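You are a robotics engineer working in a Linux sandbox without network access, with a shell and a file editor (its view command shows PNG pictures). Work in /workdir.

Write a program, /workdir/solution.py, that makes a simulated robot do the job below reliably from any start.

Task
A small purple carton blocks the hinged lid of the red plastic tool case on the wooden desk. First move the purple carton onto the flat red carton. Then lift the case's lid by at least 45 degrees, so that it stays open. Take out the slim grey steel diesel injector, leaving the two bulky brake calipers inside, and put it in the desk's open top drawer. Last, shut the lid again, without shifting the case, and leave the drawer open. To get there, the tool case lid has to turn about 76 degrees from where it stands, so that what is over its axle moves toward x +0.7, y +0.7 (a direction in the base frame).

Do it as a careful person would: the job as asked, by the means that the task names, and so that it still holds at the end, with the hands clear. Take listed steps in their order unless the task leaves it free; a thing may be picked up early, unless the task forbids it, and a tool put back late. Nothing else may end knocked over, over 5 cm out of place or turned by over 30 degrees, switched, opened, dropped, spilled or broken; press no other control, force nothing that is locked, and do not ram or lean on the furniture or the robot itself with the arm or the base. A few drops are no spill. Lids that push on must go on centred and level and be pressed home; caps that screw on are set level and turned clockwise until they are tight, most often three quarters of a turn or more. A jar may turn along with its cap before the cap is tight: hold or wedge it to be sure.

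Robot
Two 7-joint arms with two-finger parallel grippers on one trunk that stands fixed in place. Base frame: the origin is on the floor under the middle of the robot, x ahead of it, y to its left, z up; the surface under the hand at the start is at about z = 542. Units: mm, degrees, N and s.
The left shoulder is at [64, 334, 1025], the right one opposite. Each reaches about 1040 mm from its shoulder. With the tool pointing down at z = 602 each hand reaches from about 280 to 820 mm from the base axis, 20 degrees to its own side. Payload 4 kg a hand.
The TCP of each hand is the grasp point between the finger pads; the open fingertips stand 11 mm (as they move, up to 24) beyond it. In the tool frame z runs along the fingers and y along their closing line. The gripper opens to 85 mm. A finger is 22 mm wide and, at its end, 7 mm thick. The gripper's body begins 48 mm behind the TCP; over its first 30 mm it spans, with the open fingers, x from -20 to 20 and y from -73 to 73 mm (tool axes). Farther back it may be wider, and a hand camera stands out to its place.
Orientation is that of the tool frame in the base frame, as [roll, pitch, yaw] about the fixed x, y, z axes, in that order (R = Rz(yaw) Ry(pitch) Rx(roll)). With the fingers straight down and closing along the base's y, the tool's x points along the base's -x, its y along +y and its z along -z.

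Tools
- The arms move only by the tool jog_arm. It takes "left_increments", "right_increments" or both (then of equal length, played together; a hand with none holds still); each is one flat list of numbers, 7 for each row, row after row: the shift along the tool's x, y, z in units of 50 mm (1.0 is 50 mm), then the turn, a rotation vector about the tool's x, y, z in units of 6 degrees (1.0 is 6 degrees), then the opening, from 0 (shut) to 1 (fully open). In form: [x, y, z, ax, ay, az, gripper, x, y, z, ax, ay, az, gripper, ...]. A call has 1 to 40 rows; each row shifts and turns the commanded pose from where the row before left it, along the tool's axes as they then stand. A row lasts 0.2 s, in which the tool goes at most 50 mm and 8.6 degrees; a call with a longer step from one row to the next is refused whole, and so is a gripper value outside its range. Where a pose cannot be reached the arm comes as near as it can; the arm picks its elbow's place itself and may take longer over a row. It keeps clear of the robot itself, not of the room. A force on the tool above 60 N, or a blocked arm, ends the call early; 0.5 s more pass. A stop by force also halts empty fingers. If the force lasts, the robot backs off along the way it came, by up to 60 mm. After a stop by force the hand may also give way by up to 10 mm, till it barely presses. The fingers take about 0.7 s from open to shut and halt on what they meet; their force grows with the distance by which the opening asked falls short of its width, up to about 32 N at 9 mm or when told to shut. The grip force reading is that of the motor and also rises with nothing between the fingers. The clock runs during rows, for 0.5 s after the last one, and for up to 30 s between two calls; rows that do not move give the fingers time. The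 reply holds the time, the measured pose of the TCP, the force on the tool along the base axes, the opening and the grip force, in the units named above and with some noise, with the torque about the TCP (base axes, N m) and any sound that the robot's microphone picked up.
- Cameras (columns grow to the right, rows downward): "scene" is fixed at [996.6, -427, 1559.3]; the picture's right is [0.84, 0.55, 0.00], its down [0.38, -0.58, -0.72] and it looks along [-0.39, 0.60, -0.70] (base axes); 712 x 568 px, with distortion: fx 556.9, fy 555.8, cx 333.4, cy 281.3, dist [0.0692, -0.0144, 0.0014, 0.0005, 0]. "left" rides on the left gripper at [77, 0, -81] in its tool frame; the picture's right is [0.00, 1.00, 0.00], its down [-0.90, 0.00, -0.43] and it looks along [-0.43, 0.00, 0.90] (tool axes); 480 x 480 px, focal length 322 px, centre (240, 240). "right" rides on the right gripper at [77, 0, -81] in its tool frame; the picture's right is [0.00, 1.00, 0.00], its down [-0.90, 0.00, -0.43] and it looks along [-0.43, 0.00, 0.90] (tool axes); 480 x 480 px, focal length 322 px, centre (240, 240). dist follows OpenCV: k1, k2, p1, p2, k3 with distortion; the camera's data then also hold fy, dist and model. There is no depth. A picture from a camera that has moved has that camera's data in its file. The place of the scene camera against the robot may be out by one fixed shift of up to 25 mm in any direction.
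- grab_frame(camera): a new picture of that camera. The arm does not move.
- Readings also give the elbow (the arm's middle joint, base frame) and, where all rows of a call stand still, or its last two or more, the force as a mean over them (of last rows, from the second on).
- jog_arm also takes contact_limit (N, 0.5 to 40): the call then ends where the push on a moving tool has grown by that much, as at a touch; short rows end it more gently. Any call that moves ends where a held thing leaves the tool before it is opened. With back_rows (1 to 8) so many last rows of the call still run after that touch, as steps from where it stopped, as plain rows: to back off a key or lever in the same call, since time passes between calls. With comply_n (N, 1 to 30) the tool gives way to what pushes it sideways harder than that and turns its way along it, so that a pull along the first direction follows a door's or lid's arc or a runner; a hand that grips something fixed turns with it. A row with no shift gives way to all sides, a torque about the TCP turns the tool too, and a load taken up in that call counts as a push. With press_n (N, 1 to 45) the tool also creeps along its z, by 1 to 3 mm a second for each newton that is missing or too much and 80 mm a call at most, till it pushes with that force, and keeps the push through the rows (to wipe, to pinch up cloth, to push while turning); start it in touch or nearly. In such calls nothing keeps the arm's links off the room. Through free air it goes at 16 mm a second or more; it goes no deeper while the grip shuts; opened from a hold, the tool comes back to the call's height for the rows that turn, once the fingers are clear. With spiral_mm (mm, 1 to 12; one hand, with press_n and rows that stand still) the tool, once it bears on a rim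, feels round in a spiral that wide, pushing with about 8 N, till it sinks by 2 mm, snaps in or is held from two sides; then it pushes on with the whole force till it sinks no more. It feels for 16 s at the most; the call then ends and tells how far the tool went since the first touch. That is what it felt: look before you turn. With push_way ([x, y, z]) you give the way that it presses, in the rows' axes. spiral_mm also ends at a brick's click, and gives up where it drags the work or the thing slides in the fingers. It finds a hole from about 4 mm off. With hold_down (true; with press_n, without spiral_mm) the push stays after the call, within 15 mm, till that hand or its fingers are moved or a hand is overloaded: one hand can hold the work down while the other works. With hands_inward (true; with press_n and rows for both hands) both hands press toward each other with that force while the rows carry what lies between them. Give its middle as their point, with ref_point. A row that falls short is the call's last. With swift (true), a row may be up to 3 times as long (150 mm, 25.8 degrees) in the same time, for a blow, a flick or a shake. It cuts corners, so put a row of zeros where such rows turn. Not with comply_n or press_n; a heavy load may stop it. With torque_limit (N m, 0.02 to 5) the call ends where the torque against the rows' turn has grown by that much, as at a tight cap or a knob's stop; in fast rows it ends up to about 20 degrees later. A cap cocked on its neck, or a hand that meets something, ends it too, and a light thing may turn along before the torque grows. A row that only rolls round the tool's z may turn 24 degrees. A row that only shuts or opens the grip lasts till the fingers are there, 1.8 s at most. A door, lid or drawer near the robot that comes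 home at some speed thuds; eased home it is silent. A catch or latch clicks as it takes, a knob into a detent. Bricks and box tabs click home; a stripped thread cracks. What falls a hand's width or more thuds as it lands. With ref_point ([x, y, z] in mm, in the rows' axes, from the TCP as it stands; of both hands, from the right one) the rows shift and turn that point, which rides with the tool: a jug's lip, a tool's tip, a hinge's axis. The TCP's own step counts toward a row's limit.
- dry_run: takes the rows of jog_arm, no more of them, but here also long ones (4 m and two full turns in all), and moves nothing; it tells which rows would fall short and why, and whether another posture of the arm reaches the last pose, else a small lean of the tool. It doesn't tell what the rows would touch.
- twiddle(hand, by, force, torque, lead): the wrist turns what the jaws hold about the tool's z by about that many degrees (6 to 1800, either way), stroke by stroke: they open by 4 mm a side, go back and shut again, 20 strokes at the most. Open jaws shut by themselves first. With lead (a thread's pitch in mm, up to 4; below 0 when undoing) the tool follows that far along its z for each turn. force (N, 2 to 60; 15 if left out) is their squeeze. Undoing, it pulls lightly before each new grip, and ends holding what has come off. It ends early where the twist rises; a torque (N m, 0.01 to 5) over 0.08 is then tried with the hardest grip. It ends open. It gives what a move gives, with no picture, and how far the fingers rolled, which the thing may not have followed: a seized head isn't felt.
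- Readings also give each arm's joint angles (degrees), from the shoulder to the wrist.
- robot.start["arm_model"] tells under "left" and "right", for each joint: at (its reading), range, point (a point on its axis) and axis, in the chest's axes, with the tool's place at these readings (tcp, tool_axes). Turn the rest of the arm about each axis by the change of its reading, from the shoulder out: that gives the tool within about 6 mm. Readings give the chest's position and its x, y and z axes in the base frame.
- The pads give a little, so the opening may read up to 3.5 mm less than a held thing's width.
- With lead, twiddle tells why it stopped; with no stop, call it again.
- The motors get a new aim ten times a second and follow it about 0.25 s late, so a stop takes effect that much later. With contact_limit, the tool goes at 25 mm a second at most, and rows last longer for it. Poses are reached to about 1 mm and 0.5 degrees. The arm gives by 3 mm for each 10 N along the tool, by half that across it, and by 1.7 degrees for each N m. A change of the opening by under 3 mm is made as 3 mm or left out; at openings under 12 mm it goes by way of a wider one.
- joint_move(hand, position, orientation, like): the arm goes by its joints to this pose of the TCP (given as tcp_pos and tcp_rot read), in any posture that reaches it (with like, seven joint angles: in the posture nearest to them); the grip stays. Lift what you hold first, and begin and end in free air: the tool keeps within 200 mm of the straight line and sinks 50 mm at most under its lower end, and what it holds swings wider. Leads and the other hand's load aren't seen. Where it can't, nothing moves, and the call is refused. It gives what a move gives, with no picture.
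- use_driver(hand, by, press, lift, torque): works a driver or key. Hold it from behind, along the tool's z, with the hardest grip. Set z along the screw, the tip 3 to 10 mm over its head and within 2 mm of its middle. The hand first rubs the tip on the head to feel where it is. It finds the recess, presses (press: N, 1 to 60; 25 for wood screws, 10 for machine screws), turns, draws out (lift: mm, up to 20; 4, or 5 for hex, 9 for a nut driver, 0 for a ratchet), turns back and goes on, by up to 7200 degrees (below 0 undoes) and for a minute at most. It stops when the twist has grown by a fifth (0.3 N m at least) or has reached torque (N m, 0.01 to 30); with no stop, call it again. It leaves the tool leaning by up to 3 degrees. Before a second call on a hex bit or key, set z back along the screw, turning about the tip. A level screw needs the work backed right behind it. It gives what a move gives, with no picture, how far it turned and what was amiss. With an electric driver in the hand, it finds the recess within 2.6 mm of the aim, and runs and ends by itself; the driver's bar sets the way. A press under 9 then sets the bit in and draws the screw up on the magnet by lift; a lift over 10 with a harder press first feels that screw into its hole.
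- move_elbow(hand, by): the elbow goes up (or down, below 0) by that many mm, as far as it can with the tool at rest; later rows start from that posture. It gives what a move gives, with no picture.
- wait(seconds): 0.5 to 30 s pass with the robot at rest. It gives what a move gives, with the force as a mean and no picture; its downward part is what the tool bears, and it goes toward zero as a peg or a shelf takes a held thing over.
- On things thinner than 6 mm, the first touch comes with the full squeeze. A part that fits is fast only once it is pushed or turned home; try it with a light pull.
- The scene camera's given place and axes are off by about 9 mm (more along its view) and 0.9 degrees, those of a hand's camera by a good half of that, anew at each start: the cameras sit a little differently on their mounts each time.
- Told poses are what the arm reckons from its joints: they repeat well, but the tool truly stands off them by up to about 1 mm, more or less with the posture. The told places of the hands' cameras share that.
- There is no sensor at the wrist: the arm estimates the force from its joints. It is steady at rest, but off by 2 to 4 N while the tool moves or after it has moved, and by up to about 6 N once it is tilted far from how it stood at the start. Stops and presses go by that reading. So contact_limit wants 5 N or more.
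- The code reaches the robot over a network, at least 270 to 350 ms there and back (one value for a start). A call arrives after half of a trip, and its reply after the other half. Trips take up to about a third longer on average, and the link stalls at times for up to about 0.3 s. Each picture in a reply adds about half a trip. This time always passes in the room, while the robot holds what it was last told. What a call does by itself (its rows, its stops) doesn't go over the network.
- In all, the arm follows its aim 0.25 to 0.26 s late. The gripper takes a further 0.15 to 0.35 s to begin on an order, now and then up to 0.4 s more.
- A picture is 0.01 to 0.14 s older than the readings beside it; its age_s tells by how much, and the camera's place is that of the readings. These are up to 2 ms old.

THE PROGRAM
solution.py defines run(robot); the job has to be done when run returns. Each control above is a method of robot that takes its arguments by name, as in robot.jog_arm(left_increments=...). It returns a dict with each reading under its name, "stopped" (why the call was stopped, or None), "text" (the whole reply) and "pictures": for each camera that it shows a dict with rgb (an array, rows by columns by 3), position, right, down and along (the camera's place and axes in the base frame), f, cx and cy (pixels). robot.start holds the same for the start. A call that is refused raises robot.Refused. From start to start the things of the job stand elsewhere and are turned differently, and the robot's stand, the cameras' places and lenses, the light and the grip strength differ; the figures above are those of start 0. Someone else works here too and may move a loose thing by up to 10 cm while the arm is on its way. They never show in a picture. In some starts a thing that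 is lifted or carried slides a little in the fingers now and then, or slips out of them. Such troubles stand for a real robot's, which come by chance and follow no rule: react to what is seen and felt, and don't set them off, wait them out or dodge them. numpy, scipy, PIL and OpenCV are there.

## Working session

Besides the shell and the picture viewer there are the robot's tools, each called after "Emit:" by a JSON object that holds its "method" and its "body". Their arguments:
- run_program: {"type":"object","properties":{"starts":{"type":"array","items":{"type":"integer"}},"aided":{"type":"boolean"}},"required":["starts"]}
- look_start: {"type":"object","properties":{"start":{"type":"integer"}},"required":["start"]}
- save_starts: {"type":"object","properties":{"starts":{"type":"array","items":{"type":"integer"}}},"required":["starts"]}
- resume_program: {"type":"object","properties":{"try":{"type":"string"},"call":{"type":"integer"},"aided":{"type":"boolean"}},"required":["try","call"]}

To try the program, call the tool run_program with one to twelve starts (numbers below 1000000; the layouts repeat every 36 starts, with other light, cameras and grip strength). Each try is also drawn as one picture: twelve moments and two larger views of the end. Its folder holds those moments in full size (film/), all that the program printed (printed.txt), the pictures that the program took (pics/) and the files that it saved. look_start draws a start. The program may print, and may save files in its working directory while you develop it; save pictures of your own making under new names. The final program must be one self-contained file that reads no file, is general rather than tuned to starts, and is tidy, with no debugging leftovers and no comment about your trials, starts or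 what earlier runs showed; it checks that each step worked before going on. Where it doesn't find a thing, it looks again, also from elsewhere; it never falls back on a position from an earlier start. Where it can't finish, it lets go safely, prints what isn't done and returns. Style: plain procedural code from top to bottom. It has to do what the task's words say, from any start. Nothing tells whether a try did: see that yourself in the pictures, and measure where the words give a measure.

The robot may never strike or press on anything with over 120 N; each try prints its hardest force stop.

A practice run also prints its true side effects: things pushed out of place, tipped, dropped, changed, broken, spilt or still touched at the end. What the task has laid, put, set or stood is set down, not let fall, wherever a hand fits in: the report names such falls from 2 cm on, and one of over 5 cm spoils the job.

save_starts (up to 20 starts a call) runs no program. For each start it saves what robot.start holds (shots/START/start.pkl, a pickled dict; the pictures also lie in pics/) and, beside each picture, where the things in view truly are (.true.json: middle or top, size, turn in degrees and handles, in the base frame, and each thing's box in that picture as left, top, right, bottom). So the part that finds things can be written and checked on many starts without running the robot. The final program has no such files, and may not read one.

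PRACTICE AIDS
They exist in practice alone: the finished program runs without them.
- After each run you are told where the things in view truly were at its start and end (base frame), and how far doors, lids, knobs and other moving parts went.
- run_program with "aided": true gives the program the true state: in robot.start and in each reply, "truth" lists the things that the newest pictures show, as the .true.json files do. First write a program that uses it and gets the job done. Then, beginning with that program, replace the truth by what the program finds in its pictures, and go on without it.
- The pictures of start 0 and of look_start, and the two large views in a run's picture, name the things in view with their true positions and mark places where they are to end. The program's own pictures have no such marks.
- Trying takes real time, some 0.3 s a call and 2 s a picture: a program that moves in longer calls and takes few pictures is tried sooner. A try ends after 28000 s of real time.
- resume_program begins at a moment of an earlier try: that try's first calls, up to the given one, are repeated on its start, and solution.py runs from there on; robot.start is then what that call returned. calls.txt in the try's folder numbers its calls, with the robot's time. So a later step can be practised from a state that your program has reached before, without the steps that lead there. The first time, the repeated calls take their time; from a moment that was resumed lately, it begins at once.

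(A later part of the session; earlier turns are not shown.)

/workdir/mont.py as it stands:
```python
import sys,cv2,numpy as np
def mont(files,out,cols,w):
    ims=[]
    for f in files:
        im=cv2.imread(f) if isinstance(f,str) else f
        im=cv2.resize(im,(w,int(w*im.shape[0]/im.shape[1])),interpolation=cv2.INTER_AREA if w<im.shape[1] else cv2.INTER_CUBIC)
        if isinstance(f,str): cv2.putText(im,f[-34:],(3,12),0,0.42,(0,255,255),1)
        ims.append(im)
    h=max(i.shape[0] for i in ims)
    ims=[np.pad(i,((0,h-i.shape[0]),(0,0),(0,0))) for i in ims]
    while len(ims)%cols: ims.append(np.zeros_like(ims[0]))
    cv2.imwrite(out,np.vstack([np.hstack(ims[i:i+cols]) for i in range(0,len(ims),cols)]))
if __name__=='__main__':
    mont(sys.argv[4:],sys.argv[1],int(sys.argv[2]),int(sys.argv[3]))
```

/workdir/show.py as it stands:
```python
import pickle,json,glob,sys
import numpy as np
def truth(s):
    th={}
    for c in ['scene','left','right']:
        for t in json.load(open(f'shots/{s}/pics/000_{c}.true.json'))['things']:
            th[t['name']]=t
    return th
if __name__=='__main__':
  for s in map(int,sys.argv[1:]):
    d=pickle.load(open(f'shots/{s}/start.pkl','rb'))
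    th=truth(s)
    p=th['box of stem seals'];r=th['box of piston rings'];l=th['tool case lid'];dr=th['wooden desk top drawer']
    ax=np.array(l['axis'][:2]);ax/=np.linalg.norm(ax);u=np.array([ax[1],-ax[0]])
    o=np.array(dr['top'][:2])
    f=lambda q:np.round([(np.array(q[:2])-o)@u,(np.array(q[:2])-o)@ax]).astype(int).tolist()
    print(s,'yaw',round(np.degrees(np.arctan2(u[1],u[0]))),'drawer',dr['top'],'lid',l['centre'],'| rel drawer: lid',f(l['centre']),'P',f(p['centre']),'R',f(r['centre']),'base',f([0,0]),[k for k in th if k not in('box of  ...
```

```bash
cd /workdir && ls && cat build.sh && cat src/p0_head.py && cat src/p1_motion.py
```

```text
__pycache__
build.sh
colstat.py
dbg1.py
dbg2.py
dbg3.py
dev.py
exp
fake.py
mont.py
pics
rp.py
runs
shots
show.py
solution.py
src
start0
summ.py
#!/bin/bash
# build.sh stub|real|final
cd /workdir
case $1 in
 stub) cat src/p0_head.py src/p1_motion.py src/p2_stub.py src/p3_task.py src/p9_debug.py > solution.py;;
 real) cat src/p0_head.py src/p1_motion.py src/p2_vision.py src/p3_task.py src/p9_debug.py > solution.py;;
 final) cat src/p0_head.py src/p1_motion.py src/p2_vision.py src/p3_task.py > solution.py;;
esac
python3 -m py_compile solution.py && wc -l solution.py
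"""Clear the tool case's lid, open it, put the injector in the drawer and shut the lid again.

Lengths are in mm and angles in degrees. A pose is a pair (position, axes as columns) in the base
frame; a box is a triple (centre, axes, half sizes).
"""
from functools import cache
from itertools import islice, product
from types import SimpleNamespace

import cv2
import numpy as np
from scipy.optimize import least_squares
from scipy.spatial.transform import Rotation

HANDS = ("right", "left")
X, Y, UP = np.eye(3)

# Robot.
UPPER_ARM, FOREARM, WRIST_TO_TCP = 420.8, 314.4, 309.5
JOINT_LOW = np.array([-168, -120, -168, 14, -168, -112, -168])
JOINT_HIGH = np.array([168, 120, 168, 141, 168, 112, 168])
WIDE = 85.0
JAW_DEPTH = 25.0  # What reaches farther behind the TCP is caught by the fingers' links.

# Desk. Its frame lies under the top's front left corner, x toward the wall and y to the left.
DESK_TOP, DESK_DEPTH, DESK_WIDTH = 740.0, 515.0, 1100.0
DRAWER_FLOOR, DRAWER_RIM, DRAWER_FRONT_TOP = 542.0, 697.0, 712.0
DRAWER_LEFT, DRAWER_RIGHT = -47.0, -423.0

# Tool case. Its frame lies in the middle of the hinge, with the desk's sense of axes.
HINGE_HEIGHT, CASE_DEPTH, CASE_HALF_WIDTH, CASE_FLOOR = 799.0, 251.0, 150.0, 745.0
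LID_THICKNESS, LIP_UNDERSIDE, LIP_LENGTH = 40.0, 22.0, 14.0
LID_TOP = HINGE_HEIGHT + LID_THICKNESS
LID_OPEN = 76.0

# Loose things.
PURPLE_SIZE, RED_SIZE = np.array([80.0, 50.0, 50.0]), np.array([100.0, 100.0, 35.0])
CALIPER_SIZE = np.array([120.0, 95.0, 74.0])
INJECTOR_LENGTH, INJECTOR_RADIUS = 80.0, 12.5


class Unfinished(Exception):
    """A step of the job cannot be completed."""


# ---------------------------------------------------------------- geometry

def unit(vector):
    return vector / np.linalg.norm(vector)


def turn(axis, angle):
    return cv2.Rodrigues(axis * np.radians(angle))[0]


def turn_between(first, second):
    """The rotation vector (radians, in the first axes) that leads to the second axes."""
    return Rotation.from_matrix(first.T @ second).as_rotvec()


def bearing(vector):
    return np.degrees(np.arctan2(vector[1], vector[0]))


def wrapped(angle, period=360.0):
    return (angle + period / 2) % period - period / 2


def tool_axes(heading, tilt):
    """Fingers tilted from straight down toward the heading, with the camera on the upper side."""
    return turn(UP, heading) @ turn(Y, -tilt) @ turn(X, 180.0)


def shifted(pose, up=0.0, back=0.0):
    """A tool pose, raised and drawn back along its fingers."""
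    return pose[0] + up * UP - back * pose[1][:, 2], pose[1]


def placed(pose, points):
    return pose[0] + np.asarray(points, float) @ pose[1].T


def local(pose, points):
    return (points - pose[0]) @ pose[1]


def box_in(pose, low, high):
    low, high = np.array(low, float), np.array(high, float)
    return placed(pose, (low + high) / 2), pose[1], (high - low) / 2


def top_of(box):
    return box[0] + box[2][2] * UP


def foot_of(box):
    return box[0] - box[2][2] * UP


def stepped(poses, step, turn_step):
    """Poses at short intervals along the straight lines through the given ones."""
    result = [poses[0]]
    for (start, axes), (end, end_axes) in zip(poses, poses[1:]):
        rotation = np.degrees(turn_between(axes, end_axes))
        count = int(np.ceil(max(np.linalg.norm(end - start) / step, np.linalg.norm(rotation) / turn_step, 1)))
        for part in np.arange(1, count + 1) / count:
            result.append((start + part * (end - start), axes @ turn(rotation, part)))
    return result


def lid_pose(case, angle):
    return case[0], case[1] @ turn(Y, angle)


# ---------------------------------------------------------------- what is in the way

def shell_boxes(pose, rim, bottom):
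    """The four walls and the bottom of one half of the case."""
    low, high, side = min(rim, bottom), max(rim, bottom), CASE_HALF_WIDTH
    plate = sorted((bottom, bottom + 5 * np.sign(rim - bottom)))
    return [box_in(pose, (-CASE_DEPTH, -side, plate[0]), (0, side, plate[1])),
            box_in(pose, (-CASE_DEPTH, -side, low), (5 - CASE_DEPTH, side, high)),
            box_in(pose, (-6, -side, low), (0, side, high)),
            box_in(pose, (-CASE_DEPTH, -side, low), (0, 5 - side, high)),
            box_in(pose, (-CASE_DEPTH, side - 5, low), (0, side, high))]


def obstacles(job, without=()):
    """Boxes to keep out of, as stacked arrays; the parts named in `without` are left out."""
    desk, front, lid = job.desk, -job.drawer_out, lid_pose(job.case, job.lid)
    parts = {
        "desk": [box_in(desk, (0, -DESK_WIDTH, DRAWER_RIM), (DESK_DEPTH, 0, DESK_TOP))],
        "wall": [box_in(desk, (DESK_DEPTH - 20, -2000, 0), (900, 2000, 2500))],
        "shelves": [box_in(desk, (55, 50, 0), (DESK_DEPTH, 1500, 2500))],
        "bottles": [box_in(desk, (20, -DESK_WIDTH, DESK_TOP), (DESK_DEPTH, -690, 1025))],
        "drawer": [box_in(desk, (front - 24, DRAWER_RIGHT - 30, 500), (front, DRAWER_LEFT + 30, DRAWER_FRONT_TOP)),
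                   box_in(desk, (front, DRAWER_LEFT, 500), (200, DRAWER_LEFT + 20, DRAWER_RIM)),
                   box_in(desk, (front, DRAWER_RIGHT - 20, 500), (200, DRAWER_RIGHT, DRAWER_RIM))],
        "case": shell_boxes(job.case, 1, DESK_TOP - HINGE_HEIGHT)
                + [box_in(job.case, (-CASE_DEPTH - 47, -68, -22), (-CASE_DEPTH, 68, -7))],
        "lid": shell_boxes(lid, 1, LID_THICKNESS)
               + [box_in(lid, (-CASE_DEPTH - LIP_LENGTH, -45, LIP_UNDERSIDE), (-CASE_DEPTH, 45, LIP_UNDERSIDE + 6))],
        "calipers": job.calipers,
        "purple": [job.purple] if job.purple else [],
        "red": [job.red] if job.red else [],
    }
    boxes = [box for name, part in parts.items() if name not in without for box in part]
    return tuple(np.array(column) for column in zip(*boxes))


def clearance(centres, radii, boxes):
    """The smallest gap between any of the balls and any of the boxes."""
    middles, axes, halves = boxes
    outside = np.abs((centres - middles[:, None]) @ axes) - halves[:, None]
    return (np.linalg.norm(np.maximum(outside, 0), axis=2) - radii).min()


def fingertip_reach(opening):
    """How far the fingertips stand beyond the TCP."""
    return 24.0 - 13.0 * (opening / WIDE) ** 2.5


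@cache
def hand_balls(opening):
    """Centres (tool frame) and radii of balls that cover the gripper and its camera."""
    tip, pad, spread = fingertip_reach(opening), opening / 2, opening / WIDE
    knuckle, crank = np.array([7, pad + 23, tip - 50, 9]), np.array([4, 52 + 7 * spread, -63 - 24 * spread, 14])
    finger = [(7.5, pad + 3.5, tip - 3.5, 3.6), (7, pad + 4.5, tip - 13, 5), (7, pad + 7, tip - 25, 7),
              (6, pad + 12, tip - 37, 9), (13, pad + 7, tip - 45, 8), (11, pad * 0.6 + 10, tip - 62, 10),
              knuckle, (knuckle + crank) / 2, crank, (0, 18, -68, 22)]
    balls = [np.multiply(ball, (x, y, 1, 1)) for ball, x, y in product(finger, (-1, 1), (-1, 1))]
    balls += [(0, 0, -112, 42), (0, 0, -165, 46), (77, 0, -95, 34), (55, 28, -150, 28), (55, -28, -150, 28)]
    return np.array(balls)[:, :3], np.array(balls)[:, 3]


# ---------------------------------------------------------------- arm model and planning

def arm_state(job, hand, joints):
    """The tool's pose, and the joints' points and axes, at these joint angles."""
    model = job.arms[hand]
    offset, rotation = job.chest
    points, axes = [], []
    for point, axis, angle in zip(model["point"], model["axis"], joints - model["at"]):
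        points.append(offset + rotation @ point)
        axes.append(rotation @ axis)
        step = turn(axis, angle)
        offset, rotation = offset + rotation @ (point - step @ point), rotation @ step
    return (offset + rotation @ model["tcp"], rotation @ model["tool_axes"].T), np.array(points), np.array(axes)


def shoulder(job, hand):
    return placed(job.chest, job.arms[hand]["point"][1])


def solve(job, hand, joints, pose):
    """The nearest joint angles that reach the pose, or None if they lie out of range."""
    for _ in range(12):
        (position, axes), points, joint_axes = arm_state(job, hand, joints)
        error = np.r_[pose[0] - position, 300 * axes @ turn_between(axes, pose[1])]
        if np.linalg.norm(error) < 1.0:
            return joints if np.all((JOINT_LOW < joints) & (joints < JOINT_HIGH)) else None
        jacobian = np.vstack([np.cross(joint_axes, position - points).T, 300 * joint_axes.T])
        joints = joints + np.degrees(jacobian.T @ np.linalg.solve(jacobian @ jacobian.T + 100 * np.eye(6), error))
    return None


def twist_bend_twist(rotation):
    """Both sets of angles about z, y and z again that make up a rotation."""
    first = bearing(rotation[:, 2])
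    bend = np.degrees(np.arccos(np.clip(rotation[2, 2], -1, 1)))
    last = bearing((turn(Y, -bend) @ turn(UP, -first) @ rotation)[:, 0])
    return (first, bend, last), (wrapped(first + 180), -bend, wrapped(last + 180))


def mirrored(hand, angles):
    """Joint readings from angles counted about the axes of an arm that points straight up."""
    return np.array(angles) * ([1, 1, -1, 1, -1, 1, -1] if hand == "right" else [-1, 1, 1, 1, 1, 1, 1])


def posture(job, hand, pose, swivel):
    """Joint angles for a pose, with the elbow swung this far from straight up, or None."""
    to_wrist = shifted(pose, back=WRIST_TO_TCP)[0] - shoulder(job, hand)
    span = np.linalg.norm(to_wrist)
    if not UPPER_ARM - FOREARM < span < UPPER_ARM + FOREARM:
        return None
    elbow = np.degrees(np.arccos((span ** 2 - UPPER_ARM ** 2 - FOREARM ** 2) / (2 * UPPER_ARM * FOREARM)))
    lean = np.degrees(np.arccos(to_wrist[2] / span) - np.arcsin(FOREARM * np.sin(np.radians(elbow)) / span))
    upper = turn(to_wrist / span, swivel) @ turn(UP, bearing(to_wrist)) @ turn(Y, lean)
    wrist = (upper @ turn(Y, elbow)).T @ pose[1] @ turn(UP, 180.0)
    angles = [*min(twist_bend_twist(upper), key=lambda three: abs(three[2])), elbow,
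              *min(twist_bend_twist(wrist), key=lambda three: abs(three[0]) + abs(three[2]) / 2)]
    return solve(job, hand, mirrored(hand, angles), pose)


def arm_clearance(job, hand, joints, opening, boxes):
    pose, points, _ = arm_state(job, hand, joints)
    centres, radii = hand_balls(opening)
    links = np.vstack([np.linspace(points[a], points[b], count) for a, b, count in ((1, 3, 9), (3, 5, 7), (5, 6, 3))])
    return clearance(np.vstack([placed(pose, centres), links]), np.r_[radii, [58] * 16, [46] * 3], boxes)


def rest_posture(job, hand):
    """Folded up high over its own shoulder, out of the other arm's way and clear of the shelves."""
    ahead, boxes = bearing(job.case[0] - shoulder(job, hand)), obstacles(job)
    postures = [mirrored(hand, [ahead - aside, -22.0, 0, 75, 0, 100, 0]) for aside in (0, 10, 20, 30)]
    return max(postures, key=lambda joints: min(arm_clearance(job, hand, joints, WIDE, boxes), 60.0))


def rehearse(job, plan, boxes):
    """Follow a plan in the model. The last joint angles, or None if the arm can't or would hit."""
    joints = plan.first
    for pose in stepped(plan.poses, 20.0, 8.0):
        joints = solve(job, plan.hand, joints, pose)
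        if joints is None or arm_clearance(job, plan.hand, joints, plan.opening, boxes) < 1.0:
            return None
    return joints


def route_to(job, hand, goal):
    """Postures that lead through free air to the goal posture, or None."""
    boxes, start, rest = obstacles(job), joints_now(job, hand), rest_posture(job, hand)
    opening = job.opening[hand]
    margin = min(25.0, *(arm_clearance(job, hand, joints, opening, boxes) - 2 for joints in (start, goal)))
    detours = [[], [(start + goal + rest) / 3], [(start + rest) / 2, (goal + rest) / 2], [rest]]
    for size, joint, sign in product((15, 35), np.eye(7)[[0, 1, 3, 5]], (-1, 1)):
        detours += [[stop + sign * size * joint for stop in detour] for detour in detours[1:3]]
    for detour in detours:
        stops = detour + [goal]
        way = np.vstack([np.linspace(a, b, 2 + int(np.abs(b - a).max() / 3)) for a, b in zip([start] + stops, stops)])
        if all(arm_clearance(job, hand, joints, opening, boxes) >= margin for joints in way):
            return stops
    return None


def option(cost, hand, poses, opening=WIDE, **details):
    return SimpleNamespace(cost=cost, hand=hand, poses=poses, opening=opening, **details)


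def workable(job, options, without=(), joints=None):
    """Yield the options that the arm can follow, the easiest and roomiest first.

    They are followed from the given joint angles, or else from a posture chosen for their first pose.
    """
    boxes, ranked = obstacles(job, without), []
    for plan in options:
        wrists = np.array([shifted(pose, back=WRIST_TO_TCP)[0] for pose in plan.poses])
        span = np.linalg.norm(wrists - shoulder(job, plan.hand), axis=1).max()
        if span > UPPER_ARM + FOREARM - 4:
            continue
        centres, radii = hand_balls(plan.opening)
        gap = min(clearance(placed(pose, centres), radii, boxes) for pose in plan.poses)
        if gap >= 1.0:
            ranked.append((plan.cost + max(span - 690, 0) / 2 + 3 * max(12 - gap, 0), plan))
    ranked = [plan for _, plan in sorted(ranked, key=lambda entry: entry[0])[:200]]
    for swivels, plan in product([(0, 30, -30), (60, -60, 90, -90)] if joints is None else [(None,)], ranked):
        for swivel in swivels:
            plan.first = joints if swivel is None else posture(job, plan.hand, plan.poses[0], swivel)
            if plan.first is None:
                continue
            plan.last = rehearse(job, plan, boxes)
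            if plan.last is not None and (swivel is None or route_to(job, plan.hand, plan.first)):
                plan.swivel = swivel
                yield plan
                break


def best(job, options, without=(), joints=None):
    return next(workable(job, options, without, joints), None)


# ---------------------------------------------------------------- moving

def joints_now(job, hand):
    return np.array(job.now[hand + "_joint angles"], float)


def pose_now(job, hand):
    axes = Rotation.from_euler("xyz", job.now[hand + "_tcp_rot"], degrees=True).as_matrix()
    return np.array(job.now[hand + "_tcp_pos"], float), axes


def send_rows(job, hand, rows, **limits):
    """Play rows of six numbers with the hand's present opening. True if they were cut short."""
    for first in range(0, len(rows), 40):
        flat = [float(number) for row in rows[first:first + 40] for number in (*row, job.opening[hand] / WIDE)]
        job.now = job.robot.jog_arm(**{hand + "_increments": flat}, **limits)
        if job.now["stopped"]:
            return True
    return False


def move(job, hand, poses, step=35.0, **limits):
    """Go in straight lines through the poses, `step` mm a row. True if the move was cut short."""
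    way = stepped([pose_now(job, hand)] + list(poses), step, 7.0)
    rows = [np.r_[local(a, b[0]) / 50, np.degrees(turn_between(a[1], b[1])) / 6] for a, b in zip(way, way[1:])]
    return send_rows(job, hand, rows, **limits)


def feel(job, hand, pose, force=6.0):
    """Creep toward a pose. True if something was touched on the way."""
    return move(job, hand, [pose], step=1.5, contact_limit=force)


def set_grip(job, hand, opening):
    if opening != job.opening[hand]:
        job.opening[hand] = opening
        send_rows(job, hand, np.zeros((2, 6)))


def travel(job, hand, goal):
    """Take the empty hand to a posture by its joints."""
    stops = route_to(job, hand, goal)
    if stops is None:
        raise Unfinished(f"the {hand} arm has no free way")
    for stop in stops:
        start = joints_now(job, hand)
        if np.abs(stop - start).max() < 1.0:
            continue
        for joints in np.linspace(start, stop, 2 + int(np.abs(stop - start)[:6].max() / 60))[1:]:
            position, axes = arm_state(job, hand, joints)[0]
            job.now = job.robot.joint_move(
                hand=hand, position=position.tolist(), like=joints.tolist(),
                orientation=Rotation.from_matrix(axes).as_euler("xyz", degrees=True).tolist())
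            if job.now["stopped"]:
                raise Unfinished(f"the {hand} arm was stopped on its way")


def rest(job, hand):
    if hand not in job.resting:
        travel(job, hand, rest_posture(job, hand))
        job.resting.add(hand)


def begin(job, plan):
    """Put the other arm away and bring the plan's hand to its first pose."""
    for hand in HANDS:
        if hand != plan.hand:
            rest(job, hand)
    job.resting.discard(plan.hand)
    travel(job, plan.hand, plan.first)
    set_grip(job, plan.hand, plan.opening)


def change_cost(job, hand):
    """What speaks against calling a resting arm to work."""
    return (10.0 if hand in job.resting else 0.0) + (0.0 if hand in job.mounts else 10.0)


def look_at(job, target, distance, slant=20.0, aside=0.0):
    """Take a hand picture of a point, from about this distance, slant and angle off the desk's front."""
    options = []
    for hand, off, view, scale in product(job.mounts or HANDS, range(-80, 61, 20), range(-10, 71, 10), (1.0, 1.25, 1.5)):
        axes = tool_axes(bearing(job.desk[1][:, 0]) + off, view + 17.0)
        position = target - axes @ ([76.0, 0.0, -81.0] + scale * distance * turn(Y, -17.0)[:, 2])
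        cost = change_cost(job, hand) + abs(off - aside) / 3 + abs(view - slant) + 60 * (scale - 1)
        options.append(option(cost, hand, [(position, axes), shifted((position, axes), up=-25.0, back=-10.0)]))
    plan = best(job, options)
    if plan is None:
        raise Unfinished("no hand camera can be brought into place")
    begin(job, plan)
    return picture(job, plan.hand)
```

```bash
cd /workdir && cat src/p2_stub.py && cat src/p9_debug.py && cat dev.py
```

```text
import pickle
def picture(job, hand):
    r=job.robot.grab_frame(camera=hand);p=dict(r['pictures'][hand]);p['hand']=hand;p['truth']=r['truth'];return p
def T(p,n):
    return next((x for x in p['truth'] if x['name']==n and (n!='wooden desk top drawer' or 'top' in x)),None)
def tbox(t):
    return None if t is None else (np.array(t['centre']),turn(UP,t['yaw']),np.array(t['size'])/2)
def survey(job):
    s=job.robot.start;l=T(s,'tool case lid');A=turn(UP,bearing(l['axis'])-90)
    job.case=(np.array(l['pivot']),A);job.desk=(np.array(T(s,'wooden desk top drawer')['top'])*[1,1,0]+A@[18,235,0],A);job.drawer_out=222.
    job.purple=tbox(T(s,'box of stem seals'));job.red=tbox(T(s,'box of piston rings'))
def fit_mount(job,hand,pics):
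    job.mounts[hand]=np.zeros(6);return True
def see_purple(job,p,near=None):
    t=T(p,'box of stem seals')
    if t and t['foot_top_z'][1]-t['foot_top_z'][0]>70: return np.array(t['centre']),turn(UP,t['yaw']),np.array([25.,25,40])
    return tbox(t)
def see_red(job,p): return tbox(T(p,'box of piston rings'))
def red_in_place(job,p):
    b=see_red(job,p);return b is None or np.linalg.norm(b[0]-job.red[0])<15
def see_lid(job,p): return T(p,'tool case lid')['now']
def see_injector(job,p,near=None):
    t=T(p,'diesel injector')
    if t is None: return None
    if t.get('tilt',0)>45: return np.array(t['centre']),turn(UP,t['yaw']+90),np.array([40,12.5,12.5])
    return np.array(t['centre']),np.eye(3),np.array([12.5,12.5,40])
def see_calipers(job,p,inj):
    return [box_in(tbox(t),*b) for t in p['truth'] if 'caliper' in t['name'] and np.linalg.norm(t['centre']-job.case[0])<290 for b in (((-66,-47,-37),(66,47,-13)),((-45,-47,-37),(45,47,37)))]
def see_drawer_room(job,p):
    return [(placed(job.desk,(x,y,DRAWER_FLOOR)),min(x+125,y+235,DRAWER_LEFT-y)) for x in range(-100,21,20) for y in range(-210,-70,20)]


# ---- development wrapper
import sys as _sys, pickle as _pickle, time as _time
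_run=run
class _Log:
    def __init__(s,r):
        s.r=r;s.start=r.start;s.Refused=r.Refused;s.n=0;s.last=r.start;s.pics=[];s.calls=[];s.t=_time.process_time()
    def __getattr__(s,name):
        f=getattr(s.r,name)
        def g(**kw):
            st=[];fr=_sys._getframe(1);job=None
            while fr and fr.f_code.co_name!='run':
                st.append('%s:%d'%(fr.f_code.co_name,fr.f_lineno));job=job or fr.f_locals.get('job');fr=fr.f_back
            s.n+=1
            try: r=f(**kw)
            except s.Refused as e:
                print(s.n,name,st[::-1],'REFUSED',e);raise
            tag='>'.join(x for x in st[::-1] if x.split(':')[0] not in('send_rows','move','picture','travel','<listcomp>'))
            if name=='grab_frame':
                p=dict(r['pictures'][kw['camera']]);p['png']=cv2.imencode('.png',p.pop('rgb'))[1]
                p.update(hand=kw['camera'],n=s.n,tag=tag,truth=r.get('truth'),now={k:v for k,v in s.last.items() if k not in('pictures','truth','arm_model')},
                         job={k:(dict(v) if isinstance(v,dict) else v) for k,v in vars(job).items() if k not in('robot','now','arms')})
                s.pics.append(p);print(s.n,'pic',kw['camera'],tag)
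            else:
                h=kw.get('hand') or next((k.split('_')[0] for k in kw if k.endswith('_increments')),'right')
                ex=''
                q=np.array(r[h+'_joint angles'])
                if name=='joint_move': ex='dq %.1f'%np.abs(q-kw['like']).max()
                elif name=='jog_arm':
                    p,R=pose_now(job,h);qq=joints_now(job,h)
                    for row in np.reshape(kw[h+'_increments'],(-1,7)):
                        p=p+R@row[:3]*50;R=R@turn(row[3:6],6.);qq=solve(job,h,qq,(p,R)) if qq is not None else None
                    ex='err %.1f dq %s'%(np.linalg.norm(p-r[h+'_tcp_pos']),'-' if qq is None else '%.1f'%np.abs(q-qq).max())
                s.last=r
                print(s.n,'t%.0f'%r['clock'],name[:3],h[0],tag,np.round(r[h+'_tcp_pos']).astype(int),'F',np.round(r[h+'_force'],1),'o',r[h+'_opening'],r[h+'_finger_force'],ex,('STOP '+r['stopped']) if r['stopped'] else '',*[l for l in r['text'].split('\n') if 'heard' in l])
            return r
        return g
def run(robot):
    L=_Log(robot)
    try: _run(L)
    finally:
        st={k:v for k,v in robot.start.items()}
        _pickle.dump((st,L.pics),open('log.pkl','wb'));print('cpu %.0f'%(_time.process_time()-L.t));print(' '*3000)
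import pickle,json,cv2,numpy as np
from show import truth
from mont import mont
def load(s): return pickle.load(open(f'/workdir/shots/{s}/start.pkl','rb'))
def proj(pic,P):
    d=np.asarray(P,float)-pic['position']
    z=d@np.asarray(pic['along']);x=d@np.asarray(pic['right'])/z;y=d@np.asarray(pic['down'])/z
    if 'dist' in pic:
        k1,k2,p1,p2,k3=pic['dist'];r=x*x+y*y;g=1+k1*r+k2*r*r+k3*r**3
        x,y=x*g+2*p1*x*y+p2*(r+2*x*x),y*g+p1*(r+2*y*y)+2*p2*x*y
    return np.stack([pic['cx']+pic['f']*x,pic['cy']+pic.get('fy',pic['f'])*y],-1)
def frame(s):
    th=truth(s);l=th['tool case lid'];ax=np.array(l['axis']);ax/=np.linalg.norm(ax);u=np.array([ax[1],-ax[0],0])
    o=np.array(th['wooden desk top drawer']['top'])*[1,1,0]
    return o,u,ax
def ortho(pic,o,u,v,z,ur,vr,sc=1.0,grid=100):
    U=np.arange(ur[1],ur[0],-sc);V=np.arange(vr[1],vr[0],-sc)
    P=o+U[:,None,None]*u+V[None,:,None]*v+[0,0,z]
    px=proj(pic,P).astype(np.float32)
    im=cv2.remap(pic['rgb'][...,::-1].copy(),px[...,0],px[...,1],cv2.INTER_LINEAR)
    if grid:
      for a in range(int(np.ceil(ur[0]/grid))*grid,ur[1],grid):
        y=int((ur[1]-a)/sc);im[y:y+1,::4]=(255,255,0);cv2.putText(im,str(a),(0,y-2),0,.4,(0,255,255))
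      for a in range(int(np.ceil(vr[0]/grid))*grid,vr[1],grid):
        x=int((vr[1]-a)/sc);im[::4,x:x+1]=(255,255,0);cv2.putText(im,str(a),(x+2,10),0,.4,(0,255,255))
    return im
import itertools
def drawbox(im,pic,o,A,lo,hi,col=(0,255,0),sc=1):
    C=np.array(list(itertools.product(*zip(lo,hi))),float)
    for i in range(8):
        for j in range(i):
            if bin(i^j).count('1')==1:
                P=o+np.linspace(C[i],C[j],40)@A.T
                d=P-pic['position'];ok=d@pic['along']>0.55*np.linalg.norm(d,axis=1)
                if ok.sum()>1: cv2.polylines(im,[np.round(((proj(pic,P[ok]))*sc-.5)*16).astype(np.int32)],False,col,1,cv2.LINE_AA,4)
import glob
def runlog(name):
    st,pics=pickle.load(open(glob.glob(f'/workdir/runs/{name}/log.pkl')[0],'rb'))
    for p in pics: p['rgb']=cv2.imdecode(p['png'],1)
    return st,pics
```

```bash
cd /workdir && cat src/p3_task.py
```

```text
# ---------------------------------------------------------------- looking for things

def calibrate(job, hand):
    """Learn how the hand's camera sits, and the case's exact place, from three rolled views of it."""
    if hand in job.mounts:
        return
    middle = placed(job.case, (-CASE_DEPTH / 2, 0, 20 + job.lid))
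    for distance in (300.0, 380.0):
        options = []
        for off, tilt, farther in product(range(-75, 31, 15), (30, 40, 50, 60), (0.0, 50.0)):
            axes = tool_axes(bearing(job.case[1][:, 0]) + off, tilt)
            position = middle - (distance + farther + job.lid) * axes[:, 2]
            poses = [(position, axes @ turn(UP, roll)) for roll in (-80.0, 0.0, 80.0)]
            options.append(option(abs(off) / 5 + abs(tilt - 40) + farther / 3, hand, poses))
        plan = best(job, options)
        if plan is None:
            continue
        begin(job, plan)
        views = [picture(job, hand)]
        for pose in plan.poses[1:]:
            move(job, hand, [pose])
            views.append(picture(job, hand))
        if fit_mount(job, hand, views):
            return
    raise Unfinished("the tool case cannot be measured")


def search_points(job):
    """Points to look at that cover the desk's working area and the drawer."""
    return [placed(job.desk, (x, y, DESK_TOP)) for x, y in ((180, -150), (200, -450), (-100, -235), (380, -200))]


def locate(job, see, name, last_seen):
    """Find a carton: where it was last seen, or else anywhere on the desk."""
    targets = [(last_seen[0], 300.0)] if last_seen else []
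    for target, distance in targets + [(point, 480.0) for point in search_points(job)]:
        found = see(job, look_at(job, target, distance))
        if found:
            return found
    raise Unfinished(f"the {name} cannot be found")


def measure_lid(job):
    middle = placed(job.case, (-110, 0, 110))
    for aside in (-30.0, 20.0):
        angle = see_lid(job, look_at(job, middle, 480.0, slant=50.0, aside=aside))
        if angle is not None:
            job.lid = angle
            return
    raise Unfinished("the lid cannot be made out")


# ---------------------------------------------------------------- handling loose things

def holds(job, hand):
    return job.now[hand + "_opening"] > job.opening[hand] + 2.0 and job.now[hand + "_finger_force"] > 3.0


def carried(grasp, foot, spot, swing):
    """The tool's pose that brings a held thing's foot onto the spot, swung about the vertical."""
    return spot + turn(UP, swing) @ (grasp[0] - foot), turn(UP, swing) @ grasp[1]


def swing_between(box, other):
    period = 180.0 if box[2][0] > box[2][1] else 90.0
    return wrapped(bearing(other[1][:, 0]) - bearing(box[1][:, 0]), period)


def same_place(box, other):
    return other is not None and np.linalg.norm(box[0] - other[0]) < 8.0 and abs(swing_between(box, other)) < 12.0


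def set_down(job, hand, opening):
    """Lower what is held until a second touch confirms that it stands, then open the fingers."""
    for _ in range(8):
        pose = pose_now(job, hand)
        if not holds(job, hand):
            break
        if feel(job, hand, shifted(pose, -55.0)) and pose[0][2] - pose_now(job, hand)[0][2] < 3.0:
            break
    set_grip(job, hand, opening)


def pick(job, plan, box, see):
    """Close in on a thing, checking that it stays put, then grip and lift it. True if it is held."""
    hand, (gate, hover, grasp, lifted) = plan.hand, plan.poses
    calibrate(job, hand)
    begin(job, plan)
    move(job, hand, [hover], step=20.0)
    seen = see(job, picture(job, hand), box)
    if same_place(box, seen):
        hover, grasp = (carried(pose, box[0], seen[0], swing_between(box, seen)) for pose in (hover, grasp))
        blocked = move(job, hand, [hover, grasp], step=5.0, contact_limit=8.0)
        if not blocked and same_place(seen, see(job, picture(job, hand), seen)):
            set_grip(job, hand, plan.grip)
            if holds(job, hand) and plan.widths[0] < job.now[hand + "_opening"] < plan.widths[1]:
                if not move(job, hand, [lifted], step=12.0) and holds(job, hand):
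                    return True
            set_down(job, hand, plan.opening)
    move(job, hand, [hover, gate], step=20.0)
    return False


def carry(job, hand, poses):
    """Take a held thing through the poses, higher up once it hangs low in the fingers. False if it is lost."""
    sag = 0.0
    for pose in poses:
        if move(job, hand, [shifted(pose, sag)], step=25.0) and holds(job, hand):
            sag = 50.0
            move(job, hand, [shifted(pose_now(job, hand), sag), shifted(pose, sag)], step=20.0)
        if not holds(job, hand):
            return False
    return True


# ---------------------------------------------------------------- the purple carton

def carton_grasps(job):
    """Grasps across the carton: squarely, or askew so that the jaws turn it, or else by its ends."""
    centre, axes, half = job.purple
    options = []
    for hand, side, skew, tilt in product(HANDS, range(4), (0, -10, 10, -20, 20), range(10, 71, 10)):
        width, length = 2 * half[1 - side % 2], 2 * half[side % 2]
        if width > length and skew:
            continue
        heading = bearing(axes[:, 0]) + 90 * side
        inside = min((JAW_DEPTH - 14 * np.cos(np.radians(tilt))) / np.sin(np.radians(tilt)), length / 2)
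        grasp = centre + turn(UP, heading) @ (inside - length / 2, 0, half[2] - 14), tool_axes(heading + skew, tilt)
        lifted = shifted(grasp, LID_TOP + 30 - foot_of(job.purple)[2])
        cost = change_cost(job, hand) + abs(tilt - 20) / 2 + abs(skew) + 1.5 * (width - PURPLE_SIZE[1])
        options.append(option(cost, hand, [shifted(grasp, 35, 80), shifted(grasp, 18, 35), grasp, lifted],
                              widths=(width - 4, width + 4), grip=width - 4.5, skew=skew))
    return options


def carton_deliveries(job, plan, spots):
    """Ways to set the lifted carton on one of the spots; on the lid, lengthwise toward the other arm."""
    grasp, lifted = plan.poses[2:]
    other = shoulder(job, HANDS[plan.hand == HANDS[0]])
    options = []
    for spot, swing in product(spots, range(-165, 180, 15)):
        down = carried(grasp, foot_of(job.purple), spot, swing)
        cost = abs(swing) / 10
        if spot[2] > HINGE_HEIGHT:
            length = bearing(down[1][:, 1]) + (90 if plan.grip < PURPLE_SIZE[1] else 0)
            cost += abs(wrapped(length - bearing(spot - other), 180)) + np.linalg.norm(spot - other) / 5
        poses = [lifted, shifted(down, lifted[0][2] - down[0][2]), shifted(down, 28), down,
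                 shifted(down, 18, 35), shifted(down, 60, 70)]
        options.append(option(cost, plan.hand, poses, spot=spot, swing=swing))
    return options


def plan_carton(job):
    """A grasp and a way onto the red carton, or else to a place on the lid that the other arm reaches."""
    handover = [placed(job.case, (x, y, LID_THICKNESS)) for x in (-195, -150) for y in (-70, 0, 80)]
    for spots in ([top_of(job.red)], handover):
        for plan in islice(workable(job, carton_grasps(job), ("purple",)), 40):
            way = best(job, carton_deliveries(job, plan, spots), ("purple",), plan.last)
            if way:
                return plan, way
    raise Unfinished("the cartons are out of reach")


def place_carton(job, plan, way):
    """Carry the held carton to its spot and set it down; back it goes if the red carton has been moved."""
    hand, (lifted, above, near, _, *away) = plan.hand, way.poses
    for pose in (above, near):
        if not carry(job, hand, [pose]):
            away = [shifted(pose_now(job, hand), 40, 50)]
            break
        if not red_in_place(job, picture(job, hand)):
            carry(job, hand, [above, lifted])
            away = plan.poses[1::-1]
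            break
    else:
        half = job.purple[2]
        job.purple = way.spot + half[2] * UP, turn(UP, way.swing + plan.skew) @ job.purple[1], half
    set_down(job, hand, WIDE)
    move(job, hand, away, step=20.0)


def move_carton(job):
    for _ in range(10):
        job.purple = locate(job, see_purple, "purple carton", job.purple)
        job.red = locate(job, see_red, "flat red carton", job.red)
        if np.linalg.norm(foot_of(job.purple) - top_of(job.red)) < 20.0:
            return
        plan, way = plan_carton(job)
        if pick(job, plan, job.purple, see_purple):
            place_carton(job, plan, way)
    raise Unfinished("the purple carton does not stay on the red carton")


# ---------------------------------------------------------------- the lid

def hook_pose(job, hook, angle, gap, below=0.0):
    """The open hand, rolled on its side, with its lower fingertip at the lip of the lid at this angle.

    The tip stands `gap` off the lid's front and `below` under the lip.
    """
    part = np.clip(angle / LID_OPEN, 0, 1)
    tilt, lean = (np.interp(part, (0, 1), ends) for ends in (hook.tilts, hook.leans))
    roll = 90.0 if hook.leans[1] < 0 else -90.0
    axes = tool_axes(bearing(job.case[1][:, 0]), tilt) @ turn(UP, roll) @ turn(Y, abs(lean))
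    lid = lid_pose(job.case, angle)
    corners = np.array([(x, -np.sign(axes[2, 1]) * WIDE / 2, fingertip_reach(WIDE)) for x in (-11, 11)])
    tip = max(corners @ axes.T, key=lambda corner: corner @ lid[1][:, 0])
    return placed(lid, (-CASE_DEPTH - gap, hook.along, LIP_UNDERSIDE - below)) - tip, axes


def hooks(job):
    """Ways to hold a fingertip under the lip, each with its cost and hand."""
    for hand, low, high, lean, part, along in product(
            HANDS, (45, 55, 62), (52, 62, 70), (-50, -35, -20, -5, 10, 25), (1.0, 0.3), (0.0, 25.0)):
        cost = change_cost(job, hand) + (62 - low) / 2 + abs(high - 62) / 2 + abs(lean + 10) / 4 + along / 4 - part
        clear = LIP_LENGTH / np.tan(np.radians(low)) + 3.0
        yield cost, hand, SimpleNamespace(tilts=(low, high), leans=(part * lean, lean), along=along, clear=clear)


def open_lid(job):
    for gap, angle in ((5.0, LID_OPEN), (3.0, LID_OPEN + 3), (1.5, LID_OPEN)):
        options = []
        for cost, hand, hook in hooks(job):
            outside = hook_pose(job, hook, 0, 22.0, hook.clear)
            leave = hook_pose(job, hook, angle, 22.0, 25.0)
            poses = [shifted(outside, 50, 20), outside, hook_pose(job, hook, 0, gap, hook.clear)]
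            poses += [hook_pose(job, hook, a, gap) for a in np.linspace(0, angle, 6)] + [shifted(leave, 0, 50)]
            options.append(option(cost, hand, poses, hook=hook))
        plan = best(job, options, ("lid",))
        if plan is None:
            raise Unfinished("the lid is out of reach")
        hand, hook = plan.hand, plan.hook
        calibrate(job, hand)
        begin(job, plan)
        move(job, hand, [hook_pose(job, hook, 0, 22.0, hook.clear)], step=15.0)
        picture(job, hand)
        feel(job, hand, hook_pose(job, hook, 0, gap, hook.clear))
        move(job, hand, [hook_pose(job, hook, 4.0, gap)], step=2.0)
        for start, end in zip(np.linspace(4, angle, 5), np.linspace(4, angle, 5)[1:]):
            arc = [hook_pose(job, hook, a, np.interp(a, (40, 70), (gap, gap + 3))) for a in np.linspace(start, end, 7)[1:]]
            move(job, hand, arc)
        job.lid = angle
        move(job, hand, [hook_pose(job, hook, angle, 22.0, 25.0), plan.poses[-1]], step=15.0)
        measure_lid(job)
        if job.lid > 60.0:
            return
    raise Unfinished("the lid does not stay open")


def lower_lid(job, press):
    """Draw the lid forward by a fingertip pressed on its edge, then let its lip ride down on that finger."""
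    top, options = job.lid, []
    for cost, hand, hook in hooks(job):
        near = hook_pose(job, hook, top, 22.0, 14.0)
        outside = hook_pose(job, hook, 0, 22.0, hook.clear)
        poses = [shifted(near, 10, 60), near] + [hook_pose(job, hook, a, 5.0) for a in np.linspace(top + 1, 0, 6)]
        options.append(option(cost, hand, poses + [outside, shifted(outside, 50, 20)], hook=hook))
    plan = best(job, options, ("lid",))
    if plan is None:
        raise Unfinished("the open lid is out of reach")
    hand, hook = plan.hand, plan.hook
    begin(job, plan)
    move(job, hand, [plan.poses[1]], step=20.0)
    move(job, hand, [hook_pose(job, hook, top, 10.0, 4.0), hook_pose(job, hook, top + 1, 7.0),
                     hook_pose(job, hook, top + 1, -press)], step=3.0)
    stages = np.linspace(top + 1, 6.0, 5)
    for start, end in zip(stages, stages[1:]):
        move(job, hand, [hook_pose(job, hook, a, np.interp(a, (42, 56), (5.0, -press))) for a in np.linspace(start, end, 9)[1:]])
    move(job, hand, [hook_pose(job, hook, 0, 5.0, hook.clear)], step=3.0)
    move(job, hand, plan.poses[-2:], step=15.0)
    measure_lid(job)


def press_lid(job):
    """Press the lid home over its catch. True if its top then lies at the height of a shut lid."""
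    spot, options = placed(job.case, (35 - CASE_DEPTH, 0, LID_THICKNESS)), []
    for hand, off, tilt in product(HANDS, range(-75, 31, 15), range(10, 61, 10)):
        axes = tool_axes(bearing(job.case[1][:, 0]) + off, tilt)
        shut = spot - axes @ (-11, 0, fingertip_reach(0)), axes
        options.append(option(change_cost(job, hand) + tilt / 3 + abs(off) / 20, hand, [shifted(shut, 60, 20), shut], 0.0))
    plan = best(job, options, ("lid",))
    if plan is None:
        raise Unfinished("the lid's top is out of reach")
    hand, (gate, shut) = plan.hand, plan.poses
    begin(job, plan)
    move(job, hand, [shifted(shut, 25)], step=15.0)
    for force in (10.0, 22.0, 40.0):
        touched = feel(job, hand, shifted(shut, -6 - force / 2), force)
        home = touched and abs(pose_now(job, hand)[0][2] - shut[0][2]) < 3.0
        if home:
            break
    move(job, hand, [gate], step=15.0)
    return home


def shut_lid(job):
    measure_lid(job)
    for press in (4.0, 6.0, 8.0, 10.0):
        if job.lid > 6.0:
            lower_lid(job, press)
        if job.lid <= 6.0 and press_lid(job):
            job.lid = 0.0
            return
    raise Unfinished("the lid does not shut")


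# ---------------------------------------------------------------- the injector

def injector_grasp(job, injector, grasp, opening, cost):
    """The options of both hands to take the injector in this pose."""
    poses = [shifted(grasp, 60, 70), shifted(grasp, 30, 35), grasp,
             shifted(grasp, HINGE_HEIGHT + 30 - foot_of(injector)[2])]
    for hand in HANDS:
        aside = wrapped(bearing(grasp[1][:, 0]) - bearing(grasp[0] - shoulder(job, hand)))
        yield option(cost + change_cost(job, hand) + abs(aside) / 10, hand, poses, opening, widths=(14, 33), grip=0.0)


def injector_grasps(job, injector):
    """Grasps as near as may be to the hexagon in the injector's middle; if it lies askew, the jaws turn it."""
    centre, axes, half = injector
    if half[2] > half[0]:
        for off, tilt, back in product(range(-180, 180, 15), range(0, 61, 10), (-5.0, 3.0, 11.0)):
            grasp = shifted((centre, tool_axes(bearing(job.case[1][:, 0]) + off, tilt)), back=back)
            yield from injector_grasp(job, injector, grasp, 55.0, abs(tilt - 15) / 2 + back / 2 + abs(wrapped(off, 60)))
        return
    for end, skew, tilt, along in product((0, 180), range(-45, 46, 15), range(-10, 51, 10), (0, -12, 12, -24, 24)):
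        if abs(along) + abs(skew) <= 45:
            heading = bearing(axes[:, 0]) + end + skew
            tips = turn(UP, heading) @ (tilt / 5, 0, 2.5 + 11 * abs(np.sin(np.radians(tilt))))
            grasp = shifted((foot_of(injector) + along * axes[:, 0] + tips, tool_axes(heading, tilt)), back=fingertip_reach(20.0))
            yield from injector_grasp(job, injector, grasp, 40.0 + 0.6 * abs(skew), abs(tilt - 15) / 2 + abs(along) + abs(skew))


def drawer_deliveries(job, plan, injector, room):
    grasp, lifted = plan.poses[2:]
    options = []
    for (spot, free), swing in product(room, range(-165, 180, 15)):
        down = carried(grasp, foot_of(injector), spot, swing)
        above = shifted(down, lifted[0][2] - down[0][2])
        poses = [lifted, above, shifted(down, 35), down, shifted(down, 15, 25), shifted(above, 0, 25)]
        options.append(option(abs(swing) / 10 + max(50 + injector[2][0] - free, 0), plan.hand, poses, 45.0, spot=spot))
    return options


def plan_injector(job, injector, room):
    for plan in islice(workable(job, injector_grasps(job, injector)), 40):
        way = best(job, drawer_deliveries(job, plan, injector, room), (), plan.last)
        if way:
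            return plan, way
    raise Unfinished("the injector is out of reach")


def look_in_drawer(job, aside=0.0):
    return look_at(job, placed(job.desk, (-80, -215, DRAWER_FLOOR)), 420.0, slant=10.0, aside=aside)


def find_injector(job):
    """Look for the injector in the case, then in the drawer and all over the desk."""
    for slant, aside in ((10.0, 0.0), (30.0, -30.0), (30.0, 30.0)):
        view = look_at(job, placed(job.case, (-150, 0, -20)), 300.0, slant=slant, aside=aside)
        injector = see_injector(job, view)
        if injector:
            job.calipers = see_calipers(job, view, injector)
            return injector
    return see_injector(job, look_in_drawer(job)) or locate(job, see_injector, "injector", None)


def move_injector(job):
    room = see_drawer_room(job, look_in_drawer(job))
    injector = find_injector(job)
    for _ in range(8):
        if injector[0][2] < DRAWER_RIM:
            return
        plan, way = plan_injector(job, injector, room)
        if not pick(job, plan, injector, see_injector):
            injector = find_injector(job)
        elif carry(job, plan.hand, way.poses[1:3]):
            set_down(job, plan.hand, 45.0)
            move(job, plan.hand, way.poses[4:], step=20.0)
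            injector = see_injector(job, look_in_drawer(job)) or find_injector(job)
        else:
            pose = pose_now(job, plan.hand)
            move(job, plan.hand, [shifted(pose, way.poses[0][0][2] + 20 - pose[0][2])], step=20.0)
            injector = find_injector(job)
    raise Unfinished("the injector does not stay in the fingers")


# ---------------------------------------------------------------- the job

def run(robot):
    start = robot.start
    job = SimpleNamespace(
        robot=robot, now=start, chest=(np.array(start["chest position"]), np.array(start["chest axes"]).T),
        arms={hand: {key: np.array(value) for key, value in start["arm_model"][hand].items()} for hand in HANDS},
        opening=dict.fromkeys(HANDS, WIDE), resting=set(), mounts={},
        desk=None, drawer_out=None, case=None, lid=0.0, purple=None, red=None, calipers=[])
    try:
        survey(job)
        calibrate(job, "right")
        move_carton(job)
        open_lid(job)
        try:
            move_injector(job)
        except Unfinished as reason:
            print("NOT DONE", reason)
        shut_lid(job)
        measure_lid(job)
        for hand in HANDS:
            rest(job, hand)
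    except (Unfinished, robot.Refused) as reason:
        print("NOT DONE", reason)
```

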